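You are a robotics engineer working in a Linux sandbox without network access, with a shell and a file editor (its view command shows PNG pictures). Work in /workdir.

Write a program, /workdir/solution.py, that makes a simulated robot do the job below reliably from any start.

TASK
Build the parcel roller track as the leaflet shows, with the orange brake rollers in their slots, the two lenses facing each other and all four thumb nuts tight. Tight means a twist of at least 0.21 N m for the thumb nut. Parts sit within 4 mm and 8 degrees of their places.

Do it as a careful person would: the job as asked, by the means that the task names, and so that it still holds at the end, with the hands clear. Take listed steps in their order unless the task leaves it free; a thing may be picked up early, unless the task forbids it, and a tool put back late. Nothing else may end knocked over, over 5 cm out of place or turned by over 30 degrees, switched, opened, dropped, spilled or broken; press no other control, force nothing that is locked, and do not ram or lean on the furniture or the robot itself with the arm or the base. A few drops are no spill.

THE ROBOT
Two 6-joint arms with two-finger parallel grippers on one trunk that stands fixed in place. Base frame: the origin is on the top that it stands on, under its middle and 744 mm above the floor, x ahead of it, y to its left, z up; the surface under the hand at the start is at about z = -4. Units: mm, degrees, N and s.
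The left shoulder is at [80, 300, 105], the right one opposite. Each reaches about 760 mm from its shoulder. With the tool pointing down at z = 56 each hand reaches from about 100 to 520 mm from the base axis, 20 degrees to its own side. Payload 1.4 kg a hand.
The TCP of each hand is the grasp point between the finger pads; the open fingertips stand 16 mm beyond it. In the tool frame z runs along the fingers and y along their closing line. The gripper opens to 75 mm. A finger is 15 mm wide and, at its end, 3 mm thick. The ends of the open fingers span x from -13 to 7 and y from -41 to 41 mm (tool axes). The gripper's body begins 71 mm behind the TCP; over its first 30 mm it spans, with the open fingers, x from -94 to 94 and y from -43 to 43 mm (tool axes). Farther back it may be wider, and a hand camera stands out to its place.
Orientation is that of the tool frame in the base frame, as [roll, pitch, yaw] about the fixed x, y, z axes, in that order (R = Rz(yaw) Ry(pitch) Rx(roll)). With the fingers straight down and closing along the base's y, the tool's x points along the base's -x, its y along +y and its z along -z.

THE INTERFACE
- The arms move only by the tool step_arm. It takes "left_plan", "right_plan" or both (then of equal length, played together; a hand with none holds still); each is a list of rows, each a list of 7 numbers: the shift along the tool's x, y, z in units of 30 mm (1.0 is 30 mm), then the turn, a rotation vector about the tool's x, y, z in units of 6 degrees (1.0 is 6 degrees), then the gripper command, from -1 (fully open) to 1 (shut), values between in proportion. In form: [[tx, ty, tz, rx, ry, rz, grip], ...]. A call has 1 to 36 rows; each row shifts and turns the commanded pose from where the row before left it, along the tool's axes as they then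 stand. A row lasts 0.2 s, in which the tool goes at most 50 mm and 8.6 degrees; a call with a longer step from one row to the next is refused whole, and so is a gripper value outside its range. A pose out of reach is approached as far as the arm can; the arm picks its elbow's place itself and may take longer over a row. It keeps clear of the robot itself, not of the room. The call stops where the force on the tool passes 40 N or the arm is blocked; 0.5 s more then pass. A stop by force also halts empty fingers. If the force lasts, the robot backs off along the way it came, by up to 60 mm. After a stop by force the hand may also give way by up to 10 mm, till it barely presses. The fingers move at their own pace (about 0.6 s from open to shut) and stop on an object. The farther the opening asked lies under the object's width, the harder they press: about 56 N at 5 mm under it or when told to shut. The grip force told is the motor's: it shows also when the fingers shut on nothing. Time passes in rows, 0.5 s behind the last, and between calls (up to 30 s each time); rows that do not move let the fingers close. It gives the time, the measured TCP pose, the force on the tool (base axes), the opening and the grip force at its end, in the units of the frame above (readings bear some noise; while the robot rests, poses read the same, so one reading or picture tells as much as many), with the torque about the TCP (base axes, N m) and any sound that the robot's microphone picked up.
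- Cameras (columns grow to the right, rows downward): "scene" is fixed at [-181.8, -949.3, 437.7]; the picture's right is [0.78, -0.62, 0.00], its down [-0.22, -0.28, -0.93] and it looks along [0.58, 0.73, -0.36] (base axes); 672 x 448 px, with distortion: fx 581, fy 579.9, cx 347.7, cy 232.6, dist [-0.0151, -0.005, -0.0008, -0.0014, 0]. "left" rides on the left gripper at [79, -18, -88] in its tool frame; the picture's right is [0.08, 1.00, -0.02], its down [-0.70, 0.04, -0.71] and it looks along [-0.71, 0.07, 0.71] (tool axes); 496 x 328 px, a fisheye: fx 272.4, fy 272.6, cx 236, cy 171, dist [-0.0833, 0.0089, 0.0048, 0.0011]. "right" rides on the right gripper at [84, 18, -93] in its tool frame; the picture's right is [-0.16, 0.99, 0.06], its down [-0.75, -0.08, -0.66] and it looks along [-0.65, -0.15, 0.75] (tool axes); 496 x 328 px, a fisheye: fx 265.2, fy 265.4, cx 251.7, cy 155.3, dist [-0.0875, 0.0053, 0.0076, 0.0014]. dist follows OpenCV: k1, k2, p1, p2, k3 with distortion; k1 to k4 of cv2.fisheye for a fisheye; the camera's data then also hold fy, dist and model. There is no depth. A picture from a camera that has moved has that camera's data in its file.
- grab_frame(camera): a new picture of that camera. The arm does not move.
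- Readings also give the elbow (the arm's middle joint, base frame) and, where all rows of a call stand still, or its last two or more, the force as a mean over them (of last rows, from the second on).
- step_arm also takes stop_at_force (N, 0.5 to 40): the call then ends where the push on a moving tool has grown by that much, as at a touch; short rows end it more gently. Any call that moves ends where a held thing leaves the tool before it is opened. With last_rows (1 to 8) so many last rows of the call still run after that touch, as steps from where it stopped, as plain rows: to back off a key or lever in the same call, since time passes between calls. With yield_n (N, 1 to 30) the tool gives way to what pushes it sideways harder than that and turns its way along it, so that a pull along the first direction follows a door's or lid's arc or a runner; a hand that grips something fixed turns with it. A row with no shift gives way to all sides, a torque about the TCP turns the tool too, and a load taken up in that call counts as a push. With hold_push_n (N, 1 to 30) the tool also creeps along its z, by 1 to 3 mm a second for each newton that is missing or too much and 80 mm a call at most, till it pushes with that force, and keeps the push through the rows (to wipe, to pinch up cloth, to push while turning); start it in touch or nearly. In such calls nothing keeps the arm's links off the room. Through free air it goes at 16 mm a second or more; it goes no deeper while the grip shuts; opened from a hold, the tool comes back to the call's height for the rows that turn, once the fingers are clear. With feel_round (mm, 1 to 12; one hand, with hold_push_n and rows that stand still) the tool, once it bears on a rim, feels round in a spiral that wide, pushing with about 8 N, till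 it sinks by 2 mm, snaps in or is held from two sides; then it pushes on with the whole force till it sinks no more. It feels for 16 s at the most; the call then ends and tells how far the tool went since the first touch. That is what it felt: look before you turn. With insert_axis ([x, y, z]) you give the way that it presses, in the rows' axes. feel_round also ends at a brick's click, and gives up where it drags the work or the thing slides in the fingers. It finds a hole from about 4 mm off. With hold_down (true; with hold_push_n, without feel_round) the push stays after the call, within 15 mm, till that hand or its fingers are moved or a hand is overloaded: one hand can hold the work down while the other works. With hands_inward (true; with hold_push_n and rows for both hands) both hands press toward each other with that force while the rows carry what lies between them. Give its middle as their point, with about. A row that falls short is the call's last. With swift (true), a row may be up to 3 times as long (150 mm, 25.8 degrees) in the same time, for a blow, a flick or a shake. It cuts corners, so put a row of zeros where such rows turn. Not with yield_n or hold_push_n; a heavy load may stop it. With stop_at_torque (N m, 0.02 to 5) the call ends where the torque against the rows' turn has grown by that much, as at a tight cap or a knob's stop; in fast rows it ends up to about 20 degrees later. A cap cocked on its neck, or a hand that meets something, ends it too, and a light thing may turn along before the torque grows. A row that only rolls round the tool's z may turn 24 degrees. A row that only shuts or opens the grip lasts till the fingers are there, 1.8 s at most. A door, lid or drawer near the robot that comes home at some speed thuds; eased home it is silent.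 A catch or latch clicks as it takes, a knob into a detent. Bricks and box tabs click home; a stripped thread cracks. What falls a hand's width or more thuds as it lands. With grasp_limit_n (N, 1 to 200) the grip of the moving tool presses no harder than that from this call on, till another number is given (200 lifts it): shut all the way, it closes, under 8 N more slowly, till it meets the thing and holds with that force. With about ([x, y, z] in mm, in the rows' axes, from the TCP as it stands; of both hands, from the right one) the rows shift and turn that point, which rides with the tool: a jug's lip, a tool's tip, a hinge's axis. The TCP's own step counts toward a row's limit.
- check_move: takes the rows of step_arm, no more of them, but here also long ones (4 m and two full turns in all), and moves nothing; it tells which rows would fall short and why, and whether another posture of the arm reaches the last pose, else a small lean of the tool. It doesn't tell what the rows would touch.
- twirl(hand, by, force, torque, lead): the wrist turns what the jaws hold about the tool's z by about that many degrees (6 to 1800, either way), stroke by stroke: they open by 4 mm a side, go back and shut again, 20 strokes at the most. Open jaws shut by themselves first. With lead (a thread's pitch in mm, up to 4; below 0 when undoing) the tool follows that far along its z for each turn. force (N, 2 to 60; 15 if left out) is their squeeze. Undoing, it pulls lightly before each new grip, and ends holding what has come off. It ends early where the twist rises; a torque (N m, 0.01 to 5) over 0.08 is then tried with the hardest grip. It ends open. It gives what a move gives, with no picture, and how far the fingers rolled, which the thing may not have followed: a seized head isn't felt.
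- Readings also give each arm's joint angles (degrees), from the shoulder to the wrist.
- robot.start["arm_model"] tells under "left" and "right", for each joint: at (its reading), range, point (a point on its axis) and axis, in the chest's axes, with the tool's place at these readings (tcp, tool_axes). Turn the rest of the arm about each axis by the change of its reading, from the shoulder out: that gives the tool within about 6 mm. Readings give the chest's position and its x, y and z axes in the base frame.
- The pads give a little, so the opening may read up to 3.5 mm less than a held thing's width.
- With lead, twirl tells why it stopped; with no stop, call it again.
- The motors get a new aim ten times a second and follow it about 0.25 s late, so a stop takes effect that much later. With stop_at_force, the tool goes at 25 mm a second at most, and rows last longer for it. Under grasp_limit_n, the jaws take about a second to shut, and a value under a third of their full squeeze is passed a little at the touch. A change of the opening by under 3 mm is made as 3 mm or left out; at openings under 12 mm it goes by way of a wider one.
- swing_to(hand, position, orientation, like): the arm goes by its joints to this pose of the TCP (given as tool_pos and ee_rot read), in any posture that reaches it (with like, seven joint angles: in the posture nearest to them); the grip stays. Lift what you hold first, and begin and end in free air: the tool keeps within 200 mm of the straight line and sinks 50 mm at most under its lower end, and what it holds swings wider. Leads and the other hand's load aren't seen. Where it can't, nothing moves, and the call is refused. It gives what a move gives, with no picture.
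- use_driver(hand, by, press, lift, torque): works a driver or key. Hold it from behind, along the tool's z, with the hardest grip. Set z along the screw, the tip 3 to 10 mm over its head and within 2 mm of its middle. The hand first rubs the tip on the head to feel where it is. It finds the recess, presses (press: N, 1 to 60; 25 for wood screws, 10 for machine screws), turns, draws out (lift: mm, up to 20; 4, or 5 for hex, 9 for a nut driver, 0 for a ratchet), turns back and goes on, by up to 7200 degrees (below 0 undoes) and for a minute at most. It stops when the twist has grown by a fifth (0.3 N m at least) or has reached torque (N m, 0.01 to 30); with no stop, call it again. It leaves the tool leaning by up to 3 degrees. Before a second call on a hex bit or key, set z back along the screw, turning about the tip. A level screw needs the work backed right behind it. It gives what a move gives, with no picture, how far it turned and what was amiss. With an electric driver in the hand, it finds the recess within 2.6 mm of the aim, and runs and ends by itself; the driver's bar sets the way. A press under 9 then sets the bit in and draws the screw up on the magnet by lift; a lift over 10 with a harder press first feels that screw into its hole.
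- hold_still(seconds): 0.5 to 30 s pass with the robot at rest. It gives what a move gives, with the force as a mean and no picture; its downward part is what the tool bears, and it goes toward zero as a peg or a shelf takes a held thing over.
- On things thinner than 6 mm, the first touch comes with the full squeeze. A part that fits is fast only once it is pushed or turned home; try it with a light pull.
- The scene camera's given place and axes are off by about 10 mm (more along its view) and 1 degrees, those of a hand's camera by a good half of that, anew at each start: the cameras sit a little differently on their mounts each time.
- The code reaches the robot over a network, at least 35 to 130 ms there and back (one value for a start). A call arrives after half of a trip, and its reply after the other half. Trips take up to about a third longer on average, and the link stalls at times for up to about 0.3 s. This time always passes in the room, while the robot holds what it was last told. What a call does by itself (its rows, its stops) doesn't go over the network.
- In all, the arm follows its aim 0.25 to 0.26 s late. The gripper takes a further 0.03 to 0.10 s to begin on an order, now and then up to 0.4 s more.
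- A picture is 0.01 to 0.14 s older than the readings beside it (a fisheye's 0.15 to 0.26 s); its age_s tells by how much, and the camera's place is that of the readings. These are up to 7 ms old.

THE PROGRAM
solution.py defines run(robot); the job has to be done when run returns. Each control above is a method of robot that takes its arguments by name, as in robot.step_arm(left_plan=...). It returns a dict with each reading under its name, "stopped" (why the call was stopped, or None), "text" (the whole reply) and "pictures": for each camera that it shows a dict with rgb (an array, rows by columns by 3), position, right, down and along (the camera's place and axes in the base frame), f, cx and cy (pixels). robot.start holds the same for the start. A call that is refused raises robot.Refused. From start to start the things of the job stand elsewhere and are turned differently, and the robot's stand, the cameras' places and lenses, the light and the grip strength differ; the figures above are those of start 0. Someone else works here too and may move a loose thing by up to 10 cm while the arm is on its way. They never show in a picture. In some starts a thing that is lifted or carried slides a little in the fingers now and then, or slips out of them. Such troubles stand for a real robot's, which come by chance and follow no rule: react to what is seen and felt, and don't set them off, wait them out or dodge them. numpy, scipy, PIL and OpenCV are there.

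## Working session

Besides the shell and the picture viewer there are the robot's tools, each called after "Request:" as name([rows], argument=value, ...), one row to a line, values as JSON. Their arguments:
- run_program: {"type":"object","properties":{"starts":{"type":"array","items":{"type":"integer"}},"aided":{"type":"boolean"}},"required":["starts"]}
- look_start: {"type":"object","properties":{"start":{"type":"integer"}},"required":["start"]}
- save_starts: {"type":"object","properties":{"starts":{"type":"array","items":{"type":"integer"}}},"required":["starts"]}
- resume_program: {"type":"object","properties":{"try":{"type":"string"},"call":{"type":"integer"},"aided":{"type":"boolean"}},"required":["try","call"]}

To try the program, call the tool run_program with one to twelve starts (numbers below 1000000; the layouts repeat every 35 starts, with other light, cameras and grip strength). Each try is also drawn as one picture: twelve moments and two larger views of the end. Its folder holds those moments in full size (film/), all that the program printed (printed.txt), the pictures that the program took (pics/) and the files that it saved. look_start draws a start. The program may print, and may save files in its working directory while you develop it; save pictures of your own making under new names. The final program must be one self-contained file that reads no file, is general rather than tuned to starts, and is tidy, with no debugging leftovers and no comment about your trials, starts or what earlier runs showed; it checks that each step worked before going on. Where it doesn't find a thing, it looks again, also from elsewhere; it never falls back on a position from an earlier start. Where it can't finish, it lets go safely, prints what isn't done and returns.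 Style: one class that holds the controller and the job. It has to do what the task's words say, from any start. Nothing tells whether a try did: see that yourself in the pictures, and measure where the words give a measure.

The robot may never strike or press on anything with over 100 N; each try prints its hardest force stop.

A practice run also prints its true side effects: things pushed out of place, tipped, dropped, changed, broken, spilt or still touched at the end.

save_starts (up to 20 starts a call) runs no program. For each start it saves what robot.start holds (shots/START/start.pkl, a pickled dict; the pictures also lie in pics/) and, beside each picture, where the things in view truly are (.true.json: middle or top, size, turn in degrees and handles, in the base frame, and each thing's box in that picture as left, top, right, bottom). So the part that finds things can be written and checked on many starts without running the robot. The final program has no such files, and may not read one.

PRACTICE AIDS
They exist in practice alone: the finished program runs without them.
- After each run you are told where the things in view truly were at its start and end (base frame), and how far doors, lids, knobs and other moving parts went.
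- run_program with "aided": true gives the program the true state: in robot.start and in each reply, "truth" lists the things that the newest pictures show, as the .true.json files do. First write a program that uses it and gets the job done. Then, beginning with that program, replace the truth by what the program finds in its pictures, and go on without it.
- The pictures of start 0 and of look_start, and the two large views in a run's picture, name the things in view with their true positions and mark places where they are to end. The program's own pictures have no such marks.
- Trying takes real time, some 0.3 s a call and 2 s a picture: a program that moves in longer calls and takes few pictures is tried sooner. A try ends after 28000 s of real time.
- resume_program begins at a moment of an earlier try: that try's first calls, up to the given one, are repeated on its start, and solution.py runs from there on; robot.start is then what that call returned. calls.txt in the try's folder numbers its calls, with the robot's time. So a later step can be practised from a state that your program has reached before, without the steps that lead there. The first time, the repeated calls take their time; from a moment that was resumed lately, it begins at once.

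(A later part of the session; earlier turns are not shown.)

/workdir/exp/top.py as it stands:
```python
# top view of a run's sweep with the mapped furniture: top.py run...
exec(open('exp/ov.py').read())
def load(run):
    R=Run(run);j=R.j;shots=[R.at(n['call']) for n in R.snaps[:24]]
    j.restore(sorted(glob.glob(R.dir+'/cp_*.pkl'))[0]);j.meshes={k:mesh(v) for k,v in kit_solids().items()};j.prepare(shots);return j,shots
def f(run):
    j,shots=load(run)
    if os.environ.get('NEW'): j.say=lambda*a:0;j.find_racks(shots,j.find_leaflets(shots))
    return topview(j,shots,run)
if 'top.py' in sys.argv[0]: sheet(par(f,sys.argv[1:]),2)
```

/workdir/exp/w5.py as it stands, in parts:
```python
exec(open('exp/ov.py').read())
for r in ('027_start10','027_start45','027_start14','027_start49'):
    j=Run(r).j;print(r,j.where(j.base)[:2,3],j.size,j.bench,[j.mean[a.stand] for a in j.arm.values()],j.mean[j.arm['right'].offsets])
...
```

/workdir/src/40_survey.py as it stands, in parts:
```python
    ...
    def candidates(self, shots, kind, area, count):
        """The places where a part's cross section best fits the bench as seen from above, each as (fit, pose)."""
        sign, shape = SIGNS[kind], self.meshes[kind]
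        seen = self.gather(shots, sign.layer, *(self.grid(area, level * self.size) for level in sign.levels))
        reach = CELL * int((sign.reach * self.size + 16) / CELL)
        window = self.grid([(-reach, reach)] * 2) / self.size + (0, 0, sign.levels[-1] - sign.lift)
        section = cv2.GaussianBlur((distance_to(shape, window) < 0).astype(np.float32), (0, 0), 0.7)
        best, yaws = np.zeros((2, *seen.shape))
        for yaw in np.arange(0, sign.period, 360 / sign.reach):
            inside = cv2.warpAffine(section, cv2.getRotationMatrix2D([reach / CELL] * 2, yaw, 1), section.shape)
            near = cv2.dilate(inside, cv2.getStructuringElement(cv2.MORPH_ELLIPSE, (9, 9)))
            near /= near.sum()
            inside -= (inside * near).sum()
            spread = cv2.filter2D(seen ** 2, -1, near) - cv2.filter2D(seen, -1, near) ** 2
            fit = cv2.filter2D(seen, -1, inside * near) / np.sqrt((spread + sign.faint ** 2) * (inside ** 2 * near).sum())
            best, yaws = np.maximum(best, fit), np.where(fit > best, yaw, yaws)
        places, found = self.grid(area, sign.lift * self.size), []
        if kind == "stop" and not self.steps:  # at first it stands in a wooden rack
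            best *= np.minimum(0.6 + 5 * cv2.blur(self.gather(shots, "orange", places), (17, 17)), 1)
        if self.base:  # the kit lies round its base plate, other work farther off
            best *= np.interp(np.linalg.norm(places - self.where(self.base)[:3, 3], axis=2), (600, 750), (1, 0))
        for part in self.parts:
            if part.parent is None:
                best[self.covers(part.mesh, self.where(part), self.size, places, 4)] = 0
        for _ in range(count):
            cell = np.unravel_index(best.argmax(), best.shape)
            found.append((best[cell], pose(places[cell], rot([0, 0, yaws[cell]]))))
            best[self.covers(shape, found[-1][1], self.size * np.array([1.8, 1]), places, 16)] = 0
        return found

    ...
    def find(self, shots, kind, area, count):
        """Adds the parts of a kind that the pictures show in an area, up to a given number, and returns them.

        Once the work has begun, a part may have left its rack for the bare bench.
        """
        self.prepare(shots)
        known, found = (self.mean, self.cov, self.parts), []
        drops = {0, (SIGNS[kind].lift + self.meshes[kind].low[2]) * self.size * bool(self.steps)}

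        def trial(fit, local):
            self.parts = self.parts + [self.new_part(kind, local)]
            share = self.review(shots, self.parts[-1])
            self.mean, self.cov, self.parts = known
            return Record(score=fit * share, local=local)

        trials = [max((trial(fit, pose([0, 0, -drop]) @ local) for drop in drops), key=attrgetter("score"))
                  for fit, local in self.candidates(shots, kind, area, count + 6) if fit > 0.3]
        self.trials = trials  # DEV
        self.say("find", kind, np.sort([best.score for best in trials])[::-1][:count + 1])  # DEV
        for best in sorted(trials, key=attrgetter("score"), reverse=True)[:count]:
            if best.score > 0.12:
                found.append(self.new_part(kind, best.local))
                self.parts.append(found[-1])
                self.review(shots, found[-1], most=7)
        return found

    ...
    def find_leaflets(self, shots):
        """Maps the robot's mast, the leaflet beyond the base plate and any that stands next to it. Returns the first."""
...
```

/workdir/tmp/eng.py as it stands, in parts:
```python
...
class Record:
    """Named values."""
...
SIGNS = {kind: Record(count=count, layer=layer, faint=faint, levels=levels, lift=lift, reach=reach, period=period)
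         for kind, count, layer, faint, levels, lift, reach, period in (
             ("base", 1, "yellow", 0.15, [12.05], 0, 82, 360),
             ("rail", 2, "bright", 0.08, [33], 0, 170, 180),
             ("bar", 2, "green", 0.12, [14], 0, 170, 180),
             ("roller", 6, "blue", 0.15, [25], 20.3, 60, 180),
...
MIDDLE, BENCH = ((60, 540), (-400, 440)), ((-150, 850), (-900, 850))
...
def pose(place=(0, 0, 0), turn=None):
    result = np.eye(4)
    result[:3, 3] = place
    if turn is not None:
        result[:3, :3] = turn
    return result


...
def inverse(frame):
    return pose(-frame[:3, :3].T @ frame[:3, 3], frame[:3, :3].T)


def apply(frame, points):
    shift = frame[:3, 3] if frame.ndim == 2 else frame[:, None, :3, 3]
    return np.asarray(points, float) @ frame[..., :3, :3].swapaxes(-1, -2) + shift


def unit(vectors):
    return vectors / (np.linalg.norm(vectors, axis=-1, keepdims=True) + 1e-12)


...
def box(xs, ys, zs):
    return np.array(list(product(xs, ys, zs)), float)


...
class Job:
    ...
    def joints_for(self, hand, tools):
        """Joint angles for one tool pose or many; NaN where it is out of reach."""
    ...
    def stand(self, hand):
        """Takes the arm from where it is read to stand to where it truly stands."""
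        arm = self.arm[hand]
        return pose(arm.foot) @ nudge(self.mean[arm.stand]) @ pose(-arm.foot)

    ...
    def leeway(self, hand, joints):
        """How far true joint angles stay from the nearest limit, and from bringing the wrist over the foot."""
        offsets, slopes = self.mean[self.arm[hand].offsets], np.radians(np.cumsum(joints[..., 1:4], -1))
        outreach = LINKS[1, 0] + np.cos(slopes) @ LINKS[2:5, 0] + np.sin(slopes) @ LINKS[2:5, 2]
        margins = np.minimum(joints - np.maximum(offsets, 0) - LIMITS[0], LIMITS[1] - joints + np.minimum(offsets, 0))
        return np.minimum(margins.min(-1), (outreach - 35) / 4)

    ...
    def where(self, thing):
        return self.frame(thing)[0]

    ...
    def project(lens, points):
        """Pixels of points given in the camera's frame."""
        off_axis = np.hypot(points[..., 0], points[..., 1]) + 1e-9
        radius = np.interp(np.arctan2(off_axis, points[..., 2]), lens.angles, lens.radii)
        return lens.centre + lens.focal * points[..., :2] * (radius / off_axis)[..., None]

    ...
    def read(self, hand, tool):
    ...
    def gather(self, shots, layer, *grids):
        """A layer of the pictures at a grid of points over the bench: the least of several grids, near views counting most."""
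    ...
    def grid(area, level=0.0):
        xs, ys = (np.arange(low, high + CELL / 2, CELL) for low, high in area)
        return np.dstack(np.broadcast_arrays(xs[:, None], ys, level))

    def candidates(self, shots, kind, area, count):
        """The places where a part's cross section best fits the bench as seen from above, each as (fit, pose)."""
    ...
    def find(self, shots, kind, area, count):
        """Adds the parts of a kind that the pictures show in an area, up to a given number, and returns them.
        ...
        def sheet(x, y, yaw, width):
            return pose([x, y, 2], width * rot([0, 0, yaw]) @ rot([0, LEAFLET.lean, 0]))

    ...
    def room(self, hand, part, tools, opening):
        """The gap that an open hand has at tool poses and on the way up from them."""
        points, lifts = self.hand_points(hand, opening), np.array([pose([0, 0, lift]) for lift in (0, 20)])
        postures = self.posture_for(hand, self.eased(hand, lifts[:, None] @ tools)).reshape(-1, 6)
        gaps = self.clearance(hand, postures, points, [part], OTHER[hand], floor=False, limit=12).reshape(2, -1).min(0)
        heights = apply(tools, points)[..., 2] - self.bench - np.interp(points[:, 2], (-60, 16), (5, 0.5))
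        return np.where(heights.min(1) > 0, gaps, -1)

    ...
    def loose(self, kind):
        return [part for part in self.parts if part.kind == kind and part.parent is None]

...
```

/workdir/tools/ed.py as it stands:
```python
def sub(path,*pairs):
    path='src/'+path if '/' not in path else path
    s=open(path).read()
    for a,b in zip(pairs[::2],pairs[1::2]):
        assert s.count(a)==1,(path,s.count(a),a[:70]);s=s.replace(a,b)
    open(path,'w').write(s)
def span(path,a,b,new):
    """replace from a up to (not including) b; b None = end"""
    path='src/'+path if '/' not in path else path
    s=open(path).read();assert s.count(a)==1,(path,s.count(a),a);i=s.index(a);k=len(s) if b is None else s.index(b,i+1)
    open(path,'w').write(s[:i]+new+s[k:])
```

```bash
cd /workdir; cat > exp/t31.py <<'E'
exec(open('exp/top.py').read())
j,shots=load('027_start45');j.parts=[p for p in j.parts if p.kind!='nut'];j.steps=[]
f=j.find(shots,'nut',BENCH,4);print([(float(round(t.score,2)),t.local[:2,3].tolist()) for t in j.trials])
j.parts=[p for p in j.parts if p.kind!='nut'];print([(float(round(a,2)),b[:2,3].tolist()) for a,b in j.candidates(shots,'nut',BENCH,10)])
ims=[]
for s in shots:
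    p=apply(inverse(s.camera),[788,-144,8]);u=j.project(s.lens,p[None])[0]
    if p[2]>0 and 0<u[0]<496 and 0<u[1]<328:
        print(s.hand,u,np.linalg.norm(p));im=cv2.getRectSubPix(s.layers['rgb'].astype(np.uint8)[...,::-1].copy(),(40,40),tuple(map(float,u)));ims.append(cv2.resize(im,None,fx=4,fy=4,interpolation=0))
sheet(ims,6)
j,shots=load('027_start10');self=j;hand='right';nut=max(j.loose('nut'),key=lambda p:j.where(p)[0,3])
outward = unit((self.where(nut)[:3, 3] - self.arm[hand].foot) * (1, 1, 0))
for off in (13.65,9,5,0):
    ang=box([-110,-100,-90,-80,-70,70,80,90,100,110],range(111,133,2),np.degrees(np.arctan2(outward[1], outward[0]))+np.arange(-24,25,6))
    turns = np.array([pose(turn=turn) for turn in Rotation.from_euler("zyz", ang, degrees=True).as_matrix()])
    tools=pose(apply(self.where(nut), [0, 0, 16*j.size]) + off * outward)@turns@pose([0,0,-16])
    q=j.joints_for(hand,inverse(j.stand(hand))@tools);L=np.nan_to_num(j.leeway(hand,q),nan=-9);ok=L>0
    R=np.nan_to_num(j.room(hand,nut,tools[ok],0),nan=-50)
    for k in np.argsort(-np.minimum(R,L[ok]))[:4]: print(off,ang[ok][k],L[ok][k].round(1),R[k].round(1))
E
OMP_NUM_THREADS=1 python3 exp/t31.py | cut -c1-400
```

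```text
0 find nut [0.69 0.66 0.6  0.3  0.19]
[(0.69, [42.5, 457.5]), (0.66, [575.0, 337.5]), (0.6, [622.5, -365.0]), (0.19, [397.5, -392.5]), (0.3, [230.0, 205.0]), (0.17, [377.5, -335.0]), (0.12, [287.5, 350.0]), (0.19, [772.5, 290.0]), (0.05, [275.0, 412.5]), (0.04, [305.0, 297.5])]
[(0.83, [42.5, 457.5]), (0.82, [575.0, 337.5]), (0.74, [622.5, -365.0]), (0.68, [397.5, -392.5]), (0.65, [230.0, 205.0]), (0.65, [377.5, -335.0]), (0.64, [287.5, 350.0]), (0.62, [772.5, 290.0]), (0.6, [275.0, 412.5]), (0.6, [305.0, 297.5])]
left [ 59.3  259.02] 731.5480987373335
left [ 60.97 121.42] 651.7643227877874
left [436.18 178.06] 673.4571223676245
left [402.1   34.44] 646.0905107111877
right [401.89 327.81] 746.1734167772579
right [438.26 212.2 ] 636.2442551454617
right [385.89  42.73] 573.0070636465591
right [125.51 235.31] 633.8205063738723
right [140.05  63.28] 588.7032797689118
13.65 [-80.   115.    36.11] 6.7 11.5
13.65 [-70.   113.    36.11] 7.1 6.4
13.65 [-90.   115.    36.11] 10.9 5.3
13.65 [-90.   117.    36.11] 5.7 4.2
9 [-80.   115.    36.11] 12.2 11.5
9 [-80.   117.    36.11] 6.9 10.2
9 [-70.   113.    36.11] 12.5 6.4
9 [-70.   115.    36.11] 7.5 6.1
5 [-80.   115.    36.11] 16.1 11.5
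5 [-80.   117.    36.11] 11.7 10.2
5 [-70.   113.    36.11] 16.3 6.5
5 [-70.   115.    36.11] 12.1 6.1
0 [-80.   115.    36.11] 20.3 11.5
0 [-80.   117.    36.11] 16.5 10.2
0 [-80.   119.    36.11] 11.8 8.8
0 [-70.   113.    36.11] 20.5 6.5
```

View /workdir/tmp/a.png

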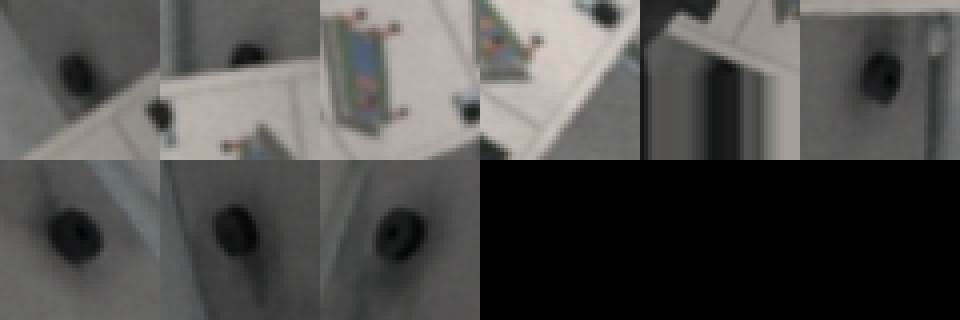

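```bash
cd /workdir; cat src/20_vision.py
```

```text
    # ---- Pictures

    @staticmethod
    def camera_pose(picture):
        axes = np.column_stack([picture["right"], picture["down"], picture["along"]])
        return pose(picture["position"], Rotation.from_matrix(axes).as_matrix())

    @staticmethod
    def lens_of(picture):
        angles = np.linspace(0, np.pi, 1000)
        powers = np.minimum(angles, 1.4)[:, None] ** np.array([2, 4, 6, 8])
        return Record(angles=angles, radii=angles * (1 + powers @ np.asarray(picture["dist"])[:4]),
                      focal=np.array([picture["f"], picture["fy"]]), centre=np.array([picture["cx"], picture["cy"]]))

    @staticmethod
    def project(lens, points):
        """Pixels of points given in the camera's frame."""
        off_axis = np.hypot(points[..., 0], points[..., 1]) + 1e-9
        radius = np.interp(np.arctan2(off_axis, points[..., 2]), lens.angles, lens.radii)
        return lens.centre + lens.focal * points[..., :2] * (radius / off_axis)[..., None]

    @staticmethod
    def rays(lens, pixels):
        flat = (pixels - lens.centre) / lens.focal
        angle = np.interp(np.linalg.norm(flat, axis=-1), lens.radii, lens.angles)[..., None]
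        return np.concatenate([unit(flat) * np.sin(angle), np.cos(angle)], -1)

    @staticmethod
    def sample(shot, layer, pixels):
        return cv2.remap(np.asarray(shot.layers[layer], np.float32), pixels.astype(np.float32), None, cv2.INTER_LINEAR)

    def develop(self, hand, picture):
        """Balances a picture's colours and maps how well each pixel fits each of the kit's colours."""
        raw = picture["rgb"].astype(np.float32)
        lens = self.lens_of(picture)
        rows, columns = np.indices(raw.shape[:2])
        radius = np.hypot(columns - lens.centre[0], rows - lens.centre[1]).astype(int)
        ring = np.bincount(radius.ravel(), raw.mean(2).ravel()) / np.maximum(np.bincount(radius.ravel()), 1)
        valid = radius < np.flatnonzero(ring > 14).max() - 3
        valid[[0, -1]] = valid[:, [0, -1]] = False
        some = cv2.blur(raw, (3, 3))[valid][::23] + 1
        cast = np.median(some / some.mean(1, keepdims=True), 0)
        rgb = raw * (80 / cast / max(np.median(some.mean(1)), 25)).astype(np.float32)
        soft = cv2.GaussianBlur(rgb, (0, 0), 0.8)
        hue, saturation, value = cv2.split(cv2.cvtColor(soft, cv2.COLOR_RGB2HSV))
        chroma = saturation * value
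        purity = chroma / (value + 12)
        vivid, tinted = np.clip((purity - 0.2) / 0.16, 0, 1), np.clip((purity - 0.08) / 0.1, 0, 1)
        light = np.log(soft.mean(2) + 10)
        relief = np.clip(light - cv2.medianBlur((36 * light).astype(np.uint8), 71) / np.float32(36), -0.7, 0.7) * (1 - vivid)
        layers = dict(rgb=rgb, valid=valid, vivid=vivid, light=light, chroma=chroma, bright=relief, dark=-relief)
        for tone, (middle, width) in HUES.items():
            fit = np.clip(2.5 - 2.5 * np.abs(wrap(hue - middle)) / width, 0, 1)
            layers[tone] = vivid * fit * np.minimum(chroma / 70, 1)
            layers[tone, "tint"] = fit * (0.7 * tinted + 0.3 * vivid)
        return Record(hand=hand, lens=lens, shape=valid.shape, layers=layers, stance=self.stance())

    # ---- Fitting models to pictures

    def scenery(self, resting=None):
        """Everything that is known, each with its pose. One arm may be thought at rest."""
        things = [(part, self.where(part)) for part in self.parts]
        things += [(thing, pose([0, 0, self.bench])) for thing in self.furniture]
        for hand, arm in self.arm.items():
            posture = REST[hand] if hand == resting else self.posture(hand)
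            frames = [*self.stand(hand) @ np.array(self.links(hand, posture)), pose(arm.foot)]
            things += [(arm.fingers, frames[6])] + [(body, frames[min(link, 6)]) for link, body in arm.hull.items()]
        return things

    def stage(self, shot):
        """Everything that may show in a picture, each with its pose in the camera's frame.

        A camera sees its own hand's load always the same way, and so always with the same error: the bias.
        """
        arm = self.arm[shot.hand]
        back = inverse(self.where(arm.camera))
        return [(thing, back @ frame @ nudge(self.mean[arm.bias]) if thing is arm.held else back @ frame)
                for thing, frame in self.scenery() if thing is not arm.hull[7]]

    def cast(self, stage, rays):
        """What each ray from the camera meets first: its distance, the thing, the face and the face's tone and normal."""
        hits = Record(depth=np.full(len(rays), np.inf), thing=np.full(len(rays), -1), face=np.zeros(len(rays), int),
                      tone=np.full(len(rays), TONES.index("bench")), normal=np.zeros((len(rays), 3)))
        for number, (thing, frame) in enumerate(stage):
            shape, scale = thing.mesh, self.scale_of(thing)
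            eye, local = -frame[:3, 3] @ frame[:3, :3] / scale, rays @ frame[:3, :3] + 1e-9
            low, high = (shape.low - eye) / local, (shape.high - eye) / local
            near = np.flatnonzero(np.maximum(np.minimum(low, high).max(1), 0) < np.maximum(low, high).min(1))
            if not len(near):
                continue
            rate = local[near] @ shape.planes[:, :3].T + 1e-12
            reach = -(shape.planes[:, :3] @ eye + shape.planes[:, 3]) / rate
            entries = np.where(rate < 0, reach, -np.inf)
            entry = np.maximum.reduceat(entries, shape.starts, axis=1)
            leave = np.minimum.reduceat(np.where(rate > 0, reach, np.inf), shape.starts, axis=1)
            entry = np.where((entry < leave) & (entry > 0), entry, np.inf)
            depth, solid = entry.min(1), entry.argmin(1)
            first = depth * scale < hits.depth[near]
            face, near = np.where(shape.owners == solid[:, None], entries, -np.inf).argmax(1)[first], near[first]
            hits.depth[near], hits.thing[near], hits.face[near] = depth[first] * scale, number, face
            hits.tone[near], hits.normal[near] = shape.tones[face], shape.planes[face, :3] @ frame[:3, :3].T
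        return hits

    def outline(self, shot, thing, stage):
        """Points on the edges of a thing that should show in a picture, with what should lie on either side."""
        number = [other is thing for other, _ in stage].index(True)
        frame, shape, scale, lens = stage[number][1], thing.mesh, self.scale_of(thing), shot.lens
        eye = -frame[:3, 3] @ frame[:3, :3] / scale
        facing = (shape.planes[:, :3] @ eye + shape.planes[:, 3] > 0)[shape.edges[:, 2:]]
        chosen = (facing[:, 0] != facing[:, 1]) | (facing.all(1) & shape.sharp)
        edges, crease = shape.edges[chosen], facing.all(1)[chosen]
        start, end = (apply(frame, shape.corners[edges[:, k]] * scale) for k in (0, 1))
        arcs = 2 * np.arcsin(np.linalg.norm(unit(start) - unit(end), axis=1) / 2) + 1e-9
        total = np.cumsum(arcs) * lens.focal[0]
        marks = np.arange(1, total[-1], np.clip(total[-1] / 350, 2.5, 5))
        which = np.searchsorted(total, marks)
        rest = (total[which] - marks) / lens.focal[0]
        pulls = np.sin([rest, arcs[which] - rest]) / np.linalg.norm([start[which], end[which]], axis=2)
        points = end[which] + (start - end)[which] * (pulls[0] / pulls.sum(0))[:, None]
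        pixels = self.project(lens, points)
        shown = np.flatnonzero(self.sample(shot, "valid", pixels[None])[0] > 0.99) if len(pixels) else []
        if len(shown) < 8:
            return None
        which, points, pixels = which[shown], points[shown], pixels[shown]
        along = unit(self.project(lens, points + 0.1 * unit(end - start)[which]) - pixels)
        normals = along[:, ::-1] * (1, -1)
        count, depth = len(points), np.linalg.norm(points, axis=1)
        hits = self.cast(stage, np.vstack([self.rays(lens, pixels - 1.8 * normals), self.rays(lens, pixels + 1.8 * normals),
                                           unit(points)]))
        depths, tones, faces = (array.reshape(3, count) for array in (hits.depth, hits.tone, hits.face))
        own = hits.thing.reshape(3, count) == number
        own &= shape.owners[np.where(own, faces, 0)] == shape.owners[edges[which, 2]]
        up = self.where(self.arm[shot.hand].camera)[2, :3]
        surface = np.where((hits.thing < 0)[:, None], up, hits.normal).reshape(3, count, 3)
        folded = (tones[0] == tones[1]) & ((surface[0] * surface[1]).sum(1) < CREASE)
        keep = (depths[2] > depth - 0.8) & (own | (depths > 0.95 * depth - 3))[:2].all(0) & own[:2].any(0)
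        keep &= np.where(crease[which], folded & own[:2].all(0), (tones[0] != tones[1]) | folded)
        keep &= (tones[:2] != TONES.index("arm")).all(0)
        if keep.sum() < 8:
            return None
        shade = np.log(np.array([SHADES[tone] for tone in TONES])[tones] * (0.7 + 0.3 * surface @ up))
        flip = ~own[0]
        sign = np.where(flip, -1, 1)
        return Record(frame=frame, points=points[keep], pixels=pixels[keep], normals=(normals * sign[:, None])[keep],
                      inner=np.where(flip, tones[1], tones[0])[keep], outer=np.where(flip, tones[0], tones[1])[keep],
                      contrast=((shade[0] - shade[1]) * sign)[keep], edges=edges[which][keep])

    def edge_scores(self, shot, line, pixels, gap):
        """How much the picture looks like the expected edges (rows) at trial places (columns), from 0 to 1."""
        inside, outside = pixels - gap * line.normals[:, None], pixels + gap * line.normals[:, None]
        step = self.sample(shot, "light", inside) - self.sample(shot, "light", outside)
        trust = np.clip(line.contrast / 0.6, -1, 1)[:, None]
        step = np.maximum(step * np.minimum(1, 1 + trust), -step * np.minimum(1, 1 - trust))
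        scores = np.maximum(step ** 2 / (step ** 2 + 0.02), 0.7 * self.sample(shot, "vivid", outside))
        scores *= 1 - self.sample(shot, "vivid", inside)
        for tone, name in enumerate(HUES):
            rows = np.flatnonzero(line.inner == tone)
            if len(rows):
                within, beyond = (self.sample(shot, (name, "tint"), at[rows]) for at in (inside, outside))
                strong, weak = (self.sample(shot, "chroma", at[rows]) for at in (inside, outside))
                change = step[rows] ** 2 + (0.4 * np.log((strong + 8) / (weak + 8))) ** 2
                fold = within * beyond * change / (change + 0.02)
                beyond *= np.clip(3 * weak / (strong + 1) - 1.3, 0, 1)
                scores[rows] = np.where((line.outer[rows] == tone)[:, None], fold, within * (1 - beyond))
        return scores * (self.sample(shot, "valid", outside) > 0.99)

    def pixel_slopes(self, shot, thing, line):
        """How each outline point moves in the picture with the thing's shift, turn (camera's axes) and size."""
        lever = line.points - line.frame[:3, 3]
        moves = np.concatenate([np.broadcast_to(np.eye(3), (len(lever), 3, 3)),
                                np.radians(np.cross(np.eye(3), line.points[:, None])),
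                                lever[:, None] / self.size], 1)
        return (self.project(shot.lens, line.points[:, None] + 1e-3 * moves) - line.pixels[:, None]) / 1e-3

    def seen_slopes(self, shot, thing):
        """How the thing's shift, turn and size as the camera sees them follow from the unknowns."""
        arm = self.arm[shot.hand]
        (camera, camera_slopes), (frame, slopes) = self.frame(arm.camera), self.frame(thing)
        slopes[:, arm.bias] = adjoint(frame) * (thing is arm.held)
        return np.vstack([adjoint(inverse(camera)) @ (slopes - camera_slopes), np.eye(1, len(self.mean))])

    def search(self, shot, line, slopes, root):
        """The likeliest of many trial poses, in units of the present doubt."""
        rows = np.unique(np.linspace(0, len(slopes) - 1, 130).astype(int))
        few = Record(**{name: getattr(line, name)[rows] for name in ("pixels", "normals", "inner", "outer", "contrast")})
        moves = np.einsum("nkc,kj->njc", slopes[rows], root)
        across = np.einsum("njc,nc->nj", moves, few.normals)
        spreads, ways = np.linalg.eigh(across.T @ across / len(rows))
        spreads = np.sqrt(np.maximum(spreads, 1e-9))
        trials = self.random.normal(size=(int(np.clip(150 * spreads[-1], 200, 1500)), 7)) * np.minimum(spreads, 1.3) @ ways.T
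        trials[0] = 0
        for gap in np.clip(spreads[-1] * np.array([0.5, 0.3, 0.15, 0]), 2, 5):
            scores = self.edge_scores(shot, few, few.pixels[:, None] + trials @ moves, gap).mean(0)
            best = trials[np.argsort(0.004 * (trials ** 2).sum(1) - scores)[:15]]
            jitter = self.random.normal(size=(240, 7)) * np.minimum(0.4 * gap / spreads, 0.4) @ ways.T
            trials = np.vstack([best, np.repeat(best, 16, 0) + jitter])
        return best[0]

    def edges_near(self, shot, line):
        """The picture's edges across each outline point: their offsets in pixels and how well they fit."""
        offsets = np.arange(-6, 6.1, 0.5)
        places = line.pixels[:, None] + offsets[:, None] * line.normals[:, None]
        along = line.normals[:, None, ::-1] * (1, -1)
        profile = sum(self.sample(shot, "rgb", places + shift * along) for shift in (-1, 0, 1)) / 3
        slope = np.linalg.norm(profile[:, 4:] + profile[:, 3:-1] - profile[:, 1:-3] - profile[:, :-4], axis=2)
        before, here, after = slope[:, :-2], slope[:, 1:-1], slope[:, 2:]
        peak = (here > before) & (here >= after)
        found = offsets[3:-3] + 0.25 * peak * (after - before) / np.maximum(2 * here - before - after, 1e-6)
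        strongest = cv2.dilate(here, np.ones((1, 11), np.uint8)) + 1e-6
        return found, self.edge_scores(shot, line, places[:, 3:-3], 2.0) * peak * (here / strongest) ** 2

    def match(self, shot, thing, need=0.3):
        """Fits one thing to a picture and updates the estimate. Returns the share of its outline that was found."""
        before = self.mean.copy()
        line = self.outline(shot, thing, self.stage(shot))
        if line is None:
            return None
        seen = self.seen_slopes(shot, thing)
        values, ways = np.linalg.eigh(seen @ self.cov @ seen.T)
        values = np.sqrt(np.maximum(values, 1e-12))
        root, gain = ways * values, self.cov @ seen.T @ (ways / values)
        slopes = self.pixel_slopes(shot, thing, line)
        guess, moved = np.zeros(10), 0.0
        if np.linalg.norm(np.einsum("nkc,nc->nk", slopes, line.normals) @ root, axis=1).mean() > 1.2:
            guess[:7], moved = self.search(shot, line, slopes, root), np.inf
        for _ in range(3):
            if moved:
                self.mean = before + gain @ guess[:7]
                line = self.outline(shot, thing, self.stage(shot))
                if line is None:
                    self.mean = before
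                    return None
                slopes = self.pixel_slopes(shot, thing, line)
            # The last three columns stand for blur that fattens or shifts the whole outline.
            rim = (line.inner != line.outer) * np.sign(line.contrast)
            design = np.column_stack([np.einsum("nkc,nc->nk", slopes, line.normals) @ root, 0.3 * rim, 0.15 * line.normals])
            found, fits = self.edges_near(shot, line)
            start = design[:, :7] @ guess[:7]
            found = found + start[:, None]
            noise = 0.6 ** 2 * max(1, len(found) / 70)
            for width in (2.5, 1.8, 1.3, 1.0, 0.8, 0.7, 0.7):
                votes = fits * np.exp(-0.5 * ((found - (design @ guess)[:, None]) / width) ** 2)
                support = votes.sum(1)
                weights = support ** 2 / (support ** 2 + 0.1) / noise
                information = design.T @ (design * weights[:, None]) + np.eye(10)
                guess = np.linalg.solve(information, design.T @ (weights * (votes * found).sum(1) / (support + 1e-9)))
            moved = np.abs(design[:, :7] @ guess[:7] - start).mean()
            if moved < 1.0:
                break
        share, thing.points = float(np.minimum(support * 1.5, 1).mean()), len(support)
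        self.report(shot, thing, line, share, guess, support)  # DEV
        if share < need or guess[:7] @ guess[:7] > 45:
            self.mean = before
            return 0.0
        self.mean = before + gain @ guess[:7]
        self.cov = self.cov - gain @ (np.eye(7) - np.linalg.inv(information)[:7, :7]) @ gain.T
        self.cov = (self.cov + self.cov.T) / 2
        if thing.kind in BLOCKS and share > 0.5:
            self.weigh_sides(shot, thing)
        return share

    def weigh_sides(self, shot, block):
        """Gathers evidence on which side of the sensor or the reflector bears the lens: there it lacks the body's colour."""
        stage, frame = self.stage(shot), inverse(self.where(self.arm[shot.hand].camera)) @ self.where(block)
        for side in range(4):
            face = frame @ pose(turn=rot([0, 0, 90 * side]))
            points = apply(face, self.size * box([12], (-2.5, 2.5), (KIT.lens_z - 2, KIT.lens_z + 2, 14, 20)))
            pixels, depths = self.project(shot.lens, points)[None], np.linalg.norm(points, axis=1)
            breadth = -unit(points[0]) @ face[:3, 0] * 2 * KIT.lens_r * shot.lens.focal[0] / depths[0]
            if self.sample(shot, "valid", pixels).min() > 0.99 and (self.cast(stage, unit(points)).depth > depths - 4).all():
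                lens, body = self.sample(shot, "chroma", pixels).reshape(2, 2, 2).mean((0, 2))
                block.sides[side] += np.clip(breadth / 5 - 0.8, 0, 2) * np.clip(2.6 - 4 * lens / (body + 1), -1, 1)

    def snap(self, hand):
        picture = self.robot.grab_frame(camera=hand)["pictures"][hand]
        self.read(hand, self.camera_pose(picture) @ inverse(self.arm[hand].camera.local))
        return self.develop(hand, picture)

    def rematch(self, shot, thing, amounts):
        """Fits a thing as if it had moved by each of some amounts. The farther off, the better it has to fit to be believed."""
        start, trials = (self.mean, self.cov), []
        corners = np.clip(box(*zip(thing.mesh.low, thing.mesh.high)), -50, 50)
        before = apply(self.where(thing), corners)
        for number, amount in enumerate(amounts):
            self.mean, self.cov = (array.copy() for array in start)
            self.doubt(thing, amount)
            share = self.match(shot, thing, need=0.4 if number else 0.3)
            moved = np.linalg.norm(apply(self.where(thing), corners) - before, axis=1).max()
            trials.append(((share or 0) - (number > 0) * min(0.07 + 0.012 * moved, 0.2), share, self.mean, self.cov))
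            if share is None or share > 0.85:
                break
        _, share, self.mean, self.cov = max(trials, key=lambda trial: trial[0])
        return share

    def look(self, hand, focus=None):
        """Takes a picture and fits all that is near to it. The hand's load and a part in focus may have moved a little."""
        shot = self.snap(hand)
        eye = self.where(self.arm[hand].camera)[:3, 3]
        for thing in sorted(self.parts, key=lambda thing: CLEAREST_FIRST.index(thing.kind)):
            if thing.parent == hand or thing is focus:
                thing.share = self.rematch(shot, thing, (0.25 * (thing.parent == hand), 2.5, 6))
            else:
                thing.share = self.match(shot, thing) if np.linalg.norm(self.where(thing)[:3, 3] - eye) < 450 else None
        return shot
```

```bash
cd /workdir; cat runs/02[45]_start*/say.txt | awk '$2=="==" && $3!="strokes"{k=$3} $2=="at"{print k,$4}' | python3 -c "
import sys,collections,numpy as np
D=collections.defaultdict(list)
for l in sys.stdin:
    k,v=l.split();D[k].append(float(v) if v!='None' else -1)
for k,v in D.items(): print(k,len(v),np.sort(v)[:9],np.median(v))
"; grep -h -E "^[0-9]+ find (nut|stop)" runs/025_start*/say.txt runs/027*/say.txt| sort -k3,3 -s | cut -c1-60
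cat > exp/t31.py <<'E'
exec(open('exp/top.py').read())
j,shots=load('027_start45');j.parts=[p for p in j.parts if p.kind!='nut'];j.steps=[]
print([(float(round(a,2)),b[:2,3].tolist()) for a,b in j.candidates(shots,'nut',BENCH,24)][9:])
seen=j.gather(shots,'dark',j.grid(BENCH,13.6));cv2.imwrite('tmp/a.png',cv2.resize((128+seen[::-1,::-1]*200).clip(0,255).astype(np.uint8),None,fx=1.5,fy=1.5))
print(j.find(shots,'nut',((700,850),(-250,-50)),1)[0].local[:2,3])
E
OMP_NUM_THREADS=1 python3 exp/t31.py | cut -c1-500
```

```text
rail 40 [0.5  0.5  0.56 0.57 0.57 0.66 0.66 0.69 0.69] 0.735
roller 79 [0.63 0.69 0.7  0.71 0.71 0.71 0.71 0.72 0.72] 0.82
brake 27 [0.77 0.79 0.79 0.82 0.83 0.83 0.83 0.84 0.84] 0.85
bar 26 [0.49 0.52 0.58 0.62 0.63 0.63 0.66 0.67 0.68] 0.71
nut 91 [-1.    0.64  0.66  0.67  0.68  0.69  0.69  0.7   0.71] 0.79
reflector 15 [0.49 0.74 0.75 0.78 0.81 0.83 0.85 0.85 0.86] 0.85
sensor 14 [0.71 0.71 0.8  0.81 0.82 0.83 0.83 0.83 0.84] 0.83
stop 10 [0.53 0.59 0.61 0.7  0.71 0.73 0.75 0.76 0.77] 0.72
84 find nut [0.68 0.62 0.61 0.52 0.18]
84 find nut [0.69 0.65 0.61 0.56 0.26]
84 find nut [0.68 0.66 0.65 0.61 0.26]
601 find nut [0.66 0.3 ]
645 find nut [0.62 0.22]
1002 find nut [0.7  0.18]
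84 find nut [0.67 0.67 0.65 0.65 0.29]
84 find nut [0.76 0.75 0.68 0.65 0.23]
84 find nut [0.69 0.68 0.62 0.61 0.16]
84 find nut [0.62 0.61 0.6  0.6  0.25]
84 find nut [0.72 0.71 0.68 0.61 0.23]
84 find nut [0.65 0.63 0.6  0.58 0.22]
808 find nut [0.57 0.  ]
970 find nut [0.39 0.29]
1132 find nut [0.35 0.18]
1146 find nut [0.26 0.21]
1161 find nut [0.12 0.11]
1243 find nut [0.27 0.21]
1261 find nut [0.15 0.13]
1275 find nut [0.25 0.13]
1289 find nut [0.23 0.1 ]
1303 find nut [0.24 0.1 ]
1317 find nut [0.16 0.12]
1331 find nut [0.22 0.21]
1345 find nut [0.21 0.18]
1359 find nut [0.25 0.08]
84 find nut [0.68 0.64 0.6  0.55 0.19]
84 find nut [0.69 0.69 0.61 0.46 0.38]
128 find nut [0.64 0.5 ]
138 find nut [0.64 0.15]
84 find nut [0.75 0.63 0.57 0.54 0.38]
137 find nut [0.62 0.23]
84 find nut [0.68 0.65 0.59 0.33 0.29]
84 find nut [0.62 0.61 0.58 0.54 0.41]
134 find nut [0.67 0.18]
154 find nut [0.56 0.19]
84 find stop [0.45 0.15]
84 find stop [0.5  0.16]
84 find stop [0.35 0.14]
84 find stop [0.25 0.19]
84 find stop [0.3  0.21]
84 find stop [0.32 0.19]
84 find stop [0.47 0.07]
84 find stop [0.29 0.15]
84 find stop [0.38 0.21]
84 find stop [0.28 0.18]
84 find stop [0.34 0.17]
84 find stop [0.43 0.19]
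84 find stop [0.33 0.13]
84 find stop [0.4  0.24]
[(0.6, [305.0, 297.5]), (0.59, [487.5, -370.0]), (0.58, [790.0, -142.5]), (0.57, [375.0, -560.0]), (0.56, [457.5, 185.0]), (0.56, [360.0, -277.5]), (0.53, [452.5, 220.0]), (0.53, [420.0, -195.0]), (0.52, [445.0, -382.5]), (0.52, [495.0, 25.0]), (0.52, [445.0, 260.0]), (0.52, [515.0, -27.5]), (0.51, [467.5, 145.0]), (0.51, [457.5, -250.0]), (0.51, [507.5, -312.5])]
0 find nut [0.45 0.13]
[ 790.  -142.5]
```

View /workdir/tmp/a.png

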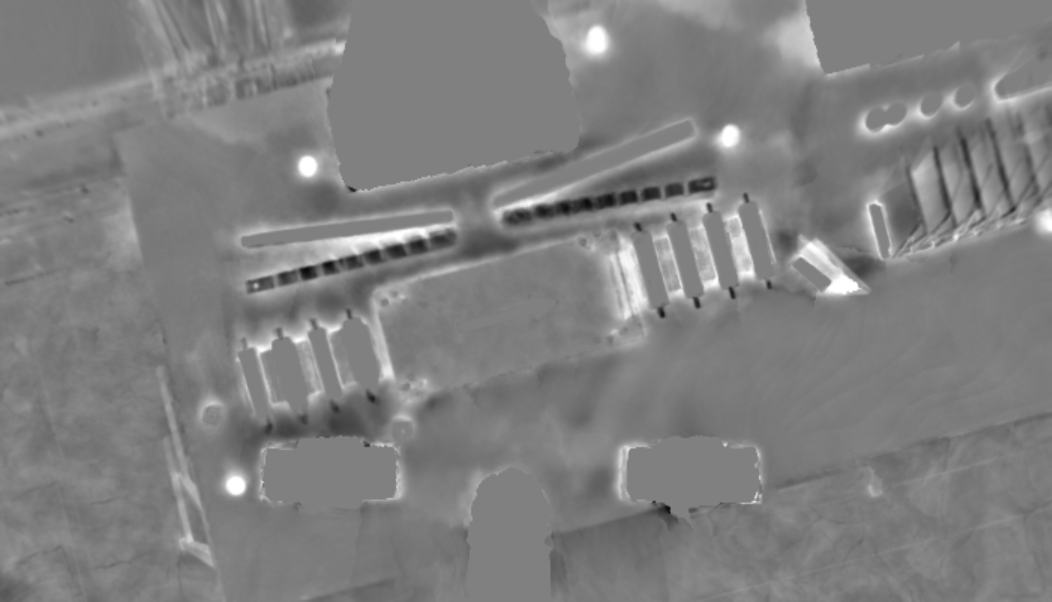

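```bash
cd /workdir; ls runs | tr '\n' ' '; cat > exp/t32.py <<'E'
exec(open('exp/top.py').read())
def g(run):
    try: j,shots=load(run)
    except Exception as e: return run+' '+str(e)[:50]
    j.say=lambda*a:0;out=run;j.steps=[];P=j.parts
    for kind,opts in (('nut',(0.1,0.25)),('stop',(0.08,0.2))):
        true=[j.where(p)[:2,3] for p in P if p.kind==kind]+[np.array([789,-143])]*(kind=='nut')
        j.parts=[p for p in P if p.kind not in (kind,'nut')]
        for faint in opts:
            SIGNS[kind].faint=faint;C=j.candidates(shots,kind,BENCH,14 if kind=='nut' else 6)
            ok=[min(np.linalg.norm(b[:2,3]-t) for t in true)<20 for a,b in C]
            out+=f' | {kind} {faint}: {min([a for (a,b),o in zip(C,ok) if o],default=0):.2f}({sum(ok)}) vs {max(a for (a,b),o in zip(C,ok) if not o):.2f}'
    return out
import os
for l in par(g,[r for r in sorted(os.listdir('runs')) if r[:3] in ('024','025','027')]): print(l)
E
time OMP_NUM_THREADS=1 python3 exp/t32.py | cut -c1-200
```

```text
002_start1 004_start0 005_start11 005_start12 005_start9 006_start11 006_start12 006_start7 007_start11 007_start12 007_start19 007_start28 008_start11 008_start12 008_start28 009_start28 010_start12 010_start28 011_start19 012_start28 013_start28 014_start28 015_start28 016_start28 017_start28 018_start28 019_start28 020_start10 020_start16 020_start2 020_start20 020_start22 020_start23 020_start3 020_start30 020_start31 020_start33 020_start5 020_start9 021_start0 021_start1 021_start10 021_start13 021_start14 021_start15 021_start16 021_start18 021_start23 021_start4 021_start6 021_start8 022_start1 022_start16 022_start4 023_start1 023_start16 023_start2 023_start3 023_start5 023_start7 024_start105 024_start106 024_start107 024_start108 024_start109 024_start110 024_start111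 024_start112 024_start113 024_start114 024_start116 024_start117 025_start120 025_start121 025_start122 025_start123 025_start124 025_start125 025_start126 025_start127 025_start128 025_start129 026_start0 027_start10 027_start14 027_start45 027_start49 024_start105 [Errno 2] No such file or directory: 'runs/024_sta
024_start106 [Errno 2] No such file or directory: 'runs/024_sta
024_start107 [Errno 2] No such file or directory: 'runs/024_sta
024_start108 [Errno 2] No such file or directory: 'runs/024_sta
024_start109 [Errno 2] No such file or directory: 'runs/024_sta
024_start110 | nut 0.1: 0.74(4) vs 0.58 | nut 0.25: 0.53(4) vs 0.44 | stop 0.08: 0.40(1) vs 0.39 | stop 0.2: 0.34(1) vs 0.22
024_start111 | nut 0.1: 0.85(4) vs 0.66 | nut 0.25: 0.62(4) vs 0.45 | stop 0.08: 0.63(1) vs 0.36 | stop 0.2: 0.45(1) vs 0.31
024_start112 [Errno 2] No such file or directory: 'runs/024_sta
024_start113 | nut 0.1: 0.81(4) vs 0.61 | nut 0.25: 0.60(4) vs 0.47 | stop 0.08: 0.63(1) vs 0.39 | stop 0.2: 0.47(1) vs 0.28
024_start114 | nut 0.1: 0.76(4) vs 0.65 | nut 0.25: 0.57(4) vs 0.47 | stop 0.08: 0.66(1) vs 0.37 | stop 0.2: 0.42(1) vs 0.27
024_start116 [Errno 2] No such file or directory: 'runs/024_sta
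024_start117 [Errno 2] No such file or directory: 'runs/024_sta
025_start120 | nut 0.1: 0.67(4) vs 0.60 | nut 0.25: 0.50(4) vs 0.38 | stop 0.08: 0.63(1) vs 0.36 | stop 0.2: 0.54(1) vs 0.25
025_start121 | nut 0.1: 0.71(4) vs 0.62 | nut 0.25: 0.52(4) vs 0.46 | stop 0.08: 0.71(1) vs 0.39 | stop 0.2: 0.47(1) vs 0.34
025_start122 | nut 0.1: 0.77(4) vs 0.66 | nut 0.25: 0.57(4) vs 0.44 | stop 0.08: 0.56(1) vs 0.40 | stop 0.2: 0.44(1) vs 0.24
025_start123 | nut 0.1: 0.79(4) vs 0.64 | nut 0.25: 0.58(4) vs 0.45 | stop 0.08: 0.43(1) vs 0.58 | stop 0.2: 0.30(1) vs 0.32
025_start124 | nut 0.1: 0.81(4) vs 0.65 | nut 0.25: 0.59(4) vs 0.46 | stop 0.08: 0.40(1) vs 0.44 | stop 0.2: 0.28(1) vs 0.25
025_start125 | nut 0.1: 0.79(4) vs 0.69 | nut 0.25: 0.57(4) vs 0.47 | stop 0.08: 0.51(1) vs 0.29 | stop 0.2: 0.32(1) vs 0.25
025_start126 | nut 0.1: 0.74(4) vs 0.67 | nut 0.25: 0.54(4) vs 0.44 | stop 0.08: 0.66(1) vs 0.36 | stop 0.2: 0.50(1) vs 0.27
025_start127 | nut 0.1: 0.75(4) vs 0.65 | nut 0.25: 0.50(4) vs 0.47 | stop 0.08: 0.39(1) vs 0.47 | stop 0.2: 0.29(1) vs 0.26
025_start128 | nut 0.1: 0.78(4) vs 0.67 | nut 0.25: 0.54(4) vs 0.47 | stop 0.08: 0.59(1) vs 0.36 | stop 0.2: 0.42(1) vs 0.33
025_start129 | nut 0.1: 0.72(4) vs 0.62 | nut 0.25: 0.52(4) vs 0.44 | stop 0.08: 0.45(1) vs 0.43 | stop 0.2: 0.34(1) vs 0.40
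027_start10 | nut 0.1: 0.65(4) vs 0.63 | nut 0.25: 0.43(4) vs 0.49 | stop 0.08: 0.53(1) vs 0.32 | stop 0.2: 0.44(1) vs 0.27
027_start14 | nut 0.1: 0.71(4) vs 0.63 | nut 0.25: 0.51(4) vs 0.43 | stop 0.08: 0.61(1) vs 0.63 | stop 0.2: 0.49(1) vs 0.36
027_start45 | nut 0.1: 0.58(4) vs 0.68 | nut 0.25: 0.40(4) vs 0.47 | stop 0.08: 0.50(1) vs 0.32 | stop 0.2: 0.41(1) vs 0.27
027_start49 | nut 0.1: 0.71(4) vs 0.66 | nut 0.25: 0.48(4) vs 0.46 | stop 0.08: 0.56(1) vs 0.75 | stop 0.2: 0.43(1) vs 0.49
real	1m15.107s
user	2m19.560s
sys	0m5.565s
```

```bash
cd /workdir; sed -i 's/cv2.MORPH_ELLIPSE, (9, 9)/cv2.MORPH_ELLIPSE, (RING, RING)/' src/40_survey.py; sed -i "s/(('nut',(0.1,0.25)),('stop',(0.08,0.2)))/(('nut',(15,23)),('stop',(15,23)))/; s/SIGNS\[kind\].faint=faint/globals()['RING']=faint/; s/('024','025','027')/('025','027')/" exp/t32.py;  OMP_NUM_THREADS=1 python3 exp/t32.py | cut -c1-200; sed -i 's/cv2.MORPH_ELLIPSE, (RING, RING)/cv2.MORPH_ELLIPSE, (9, 9)/' src/40_survey.py
```

```text
025_start120 | nut 15: 0.70(4) vs 0.56 | nut 23: 0.70(4) vs 0.56 | stop 15: 0.66(1) vs 0.31 | stop 23: 0.67(1) vs 0.29
025_start121 | nut 15: 0.69(4) vs 0.61 | nut 23: 0.69(4) vs 0.61 | stop 15: 0.69(1) vs 0.38 | stop 23: 0.65(1) vs 0.34
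025_start122 | nut 15: 0.77(4) vs 0.66 | nut 23: 0.77(4) vs 0.63 | stop 15: 0.61(1) vs 0.35 | stop 23: 0.62(1) vs 0.31
025_start123 | nut 15: 0.79(4) vs 0.64 | nut 23: 0.79(4) vs 0.63 | stop 15: 0.44(1) vs 0.56 | stop 23: 0.44(1) vs 0.51
025_start124 | nut 15: 0.81(4) vs 0.64 | nut 23: 0.80(4) vs 0.64 | stop 15: 0.30(2) vs 0.41 | stop 23: 0.28(2) vs 0.38
025_start125 | nut 15: 0.79(4) vs 0.67 | nut 23: 0.79(4) vs 0.65 | stop 15: 0.55(1) vs 0.30 | stop 23: 0.55(1) vs 0.30
025_start126 | nut 15: 0.75(4) vs 0.65 | nut 23: 0.75(4) vs 0.64 | stop 15: 0.67(1) vs 0.35 | stop 23: 0.65(1) vs 0.33
025_start127 | nut 15: 0.75(4) vs 0.66 | nut 23: 0.74(4) vs 0.66 | stop 15: 0.43(1) vs 0.46 | stop 23: 0.45(1) vs 0.43
025_start128 | nut 15: 0.76(4) vs 0.67 | nut 23: 0.75(4) vs 0.66 | stop 15: 0.57(1) vs 0.34 | stop 23: 0.52(1) vs 0.34
025_start129 | nut 15: 0.74(4) vs 0.61 | nut 23: 0.74(4) vs 0.60 | stop 15: 0.46(1) vs 0.41 | stop 23: 0.47(1) vs 0.38
027_start10 | nut 15: 0.67(4) vs 0.63 | nut 23: 0.67(4) vs 0.61 | stop 15: 0.58(1) vs 0.33 | stop 23: 0.59(1) vs 0.33
027_start14 | nut 15: 0.73(4) vs 0.61 | nut 23: 0.72(4) vs 0.60 | stop 15: 0.64(1) vs 0.62 | stop 23: 0.63(1) vs 0.58
027_start45 | nut 15: 0.63(4) vs 0.63 | nut 23: 0.63(4) vs 0.62 | stop 15: 0.53(1) vs 0.36 | stop 23: 0.54(1) vs 0.37
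027_start49 | nut 15: 0.72(4) vs 0.65 | nut 23: 0.71(4) vs 0.63 | stop 15: 0.61(1) vs 0.73 | stop 23: 0.61(1) vs 0.69
```

```bash
cd /workdir; cat > /tmp/e.py <<'E'
exec(open('tools/ed.py').read())
sub('src/40_survey.py','return Record(score=fit * share, local=local)','''self.pairs = getattr(self, "pairs", []) + [(fit, share, local[:2, 3])]  # DEV
            return Record(score=fit * share, local=local)''','count + 6) if fit > 0.3]','count + 10) if fit > 0.25]')
E
python3 /tmp/e.py; cat > exp/t32.py <<'E'
exec(open('exp/top.py').read())
def g(run):
    try: j,shots=load(run)
    except Exception as e: return None
    j.say=lambda*a:0;out={};j.steps=[];P=j.parts;j.find_leaflets(shots)
    for kind in ('stop','nut'):
        true=[j.where(p)[:2,3] for p in P if p.kind==kind]+[np.array([789,-143])]*(kind=='nut')
        j.parts=[p for p in P if p.kind not in (kind,'nut')];j.pairs=[];j.find(shots,kind,BENCH,SIGNS[kind].count)
        out[kind]=np.array([(a,s,min(np.linalg.norm(b-t) for t in true)<20,*b) for a,s,b in j.pairs])
    return run,out
import os
R=[r for r in par(g,[r for r in sorted(os.listdir('runs')) if r[:3] in ('024','025','027')]) if r]
pickle.dump(R,open('tmp/pairs.pkl','wb'))
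for run,o in R:
    s=run
    for k,A in o.items():
        T=A[A[:,2]>0];F=A[A[:,2]==0];s+=f' | {k} true {T[T[:,1].argmin(),:2]} false '+' '.join(str(x) for x in F[np.argsort(-F[:,1])[:2],:2])
    print(s)
E
time OMP_NUM_THREADS=1 python3 exp/t32.py | cut -c1-200
```

```text
024_start110 | stop true [0.4  0.75] false [0.34 0.34] [0.39 0.31] | nut true [0.74 0.74] false [0.56 0.39] [0.55 0.29]
024_start111 | stop true [0.63 0.69] false [0.29 0.43] [0.36 0.36] | nut true [0.85 0.76] false [0.66 0.37] [0.59 0.34]
024_start113 | stop true [0.63 0.67] false [0.28 0.49] [0.39 0.41] | nut true [0.8  0.82] false [0.57 0.32] [0.6  0.24]
024_start114 | stop true [0.66 0.63] false [0.32 0.39] [0.32 0.37] | nut true [0.8  0.81] false [0.57 0.28] [0.64 0.27]
025_start120 | stop true [0.63 0.71] false [0.31 0.48] [0.29 0.46] | nut true [0.77 0.78] false [0.6 0.4] [0.58 0.35]
025_start121 | stop true [0.71 0.72] false [0.26 0.35] [0.27 0.35] | nut true [0.79 0.77] false [0.59 0.32] [0.53 0.29]
025_start122 | stop true [0.56 0.63] false [0.33 0.28] [0.32 0.22] | nut true [0.85 0.75] false [0.64 0.37] [0.58 0.27]
025_start123 | stop true [0.43 0.58] false [0.36 0.43] [0.32 0.42] | nut true [0.82 0.8 ] false [0.64 0.34] [0.55 0.3 ]
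025_start124 | stop true [0.4  0.76] false [0.32 0.5 ] [0.29 0.47] | nut true [0.81 0.78] false [0.65 0.39] [0.6  0.36]
025_start125 | stop true [0.51 0.62] false [0.25 0.36] [0.29 0.27] | nut true [0.8  0.76] false [0.58 0.49] [0.64 0.32]
025_start126 | stop true [0.66 0.69] false [0.27 0.4 ] [0.27 0.36] | nut true [0.8  0.73] false [0.55 0.49] [0.53 0.36]
025_start127 | stop true [0.39 0.73] false [0.28 0.37] [0.43 0.35] | nut true [0.84 0.76] false [0.57 0.39] [0.56 0.38]
025_start128 | stop true [0.59 0.67] false [0.36 0.59] [0.34 0.42] | nut true [0.78 0.76] false [0.67 0.35] [0.66 0.26]
025_start129 | stop true [0.45 0.64] false [0.42 0.56] [0.25 0.5 ] | nut true [0.73 0.76] false [0.52 0.38] [0.54 0.29]
027_start10 | stop true [0.53 0.63] false [0.29 0.31] [0.29 0.28] | nut true [0.64 0.71] false [0.58 0.28] [0.56 0.27]
027_start14 | stop true [0.61 0.68] false [0.28 0.54] [0.27 0.42] | nut true [0.71 0.75] false [0.53 0.56] [0.54 0.36]
027_start45 | stop true [0.5  0.65] false [0.31 0.4 ] [0.3  0.32] | nut true [0.58 0.76] false [0.65 0.46] [0.56 0.31]
027_start49 | stop true [0.56 0.71] false [0.29 0.51] [0.75 0.32] | nut true [0.81 0.75] false [0.55 0.39] [0.57 0.28]
real	1m15.295s
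user	2m24.813s
sys	0m3.137s
```

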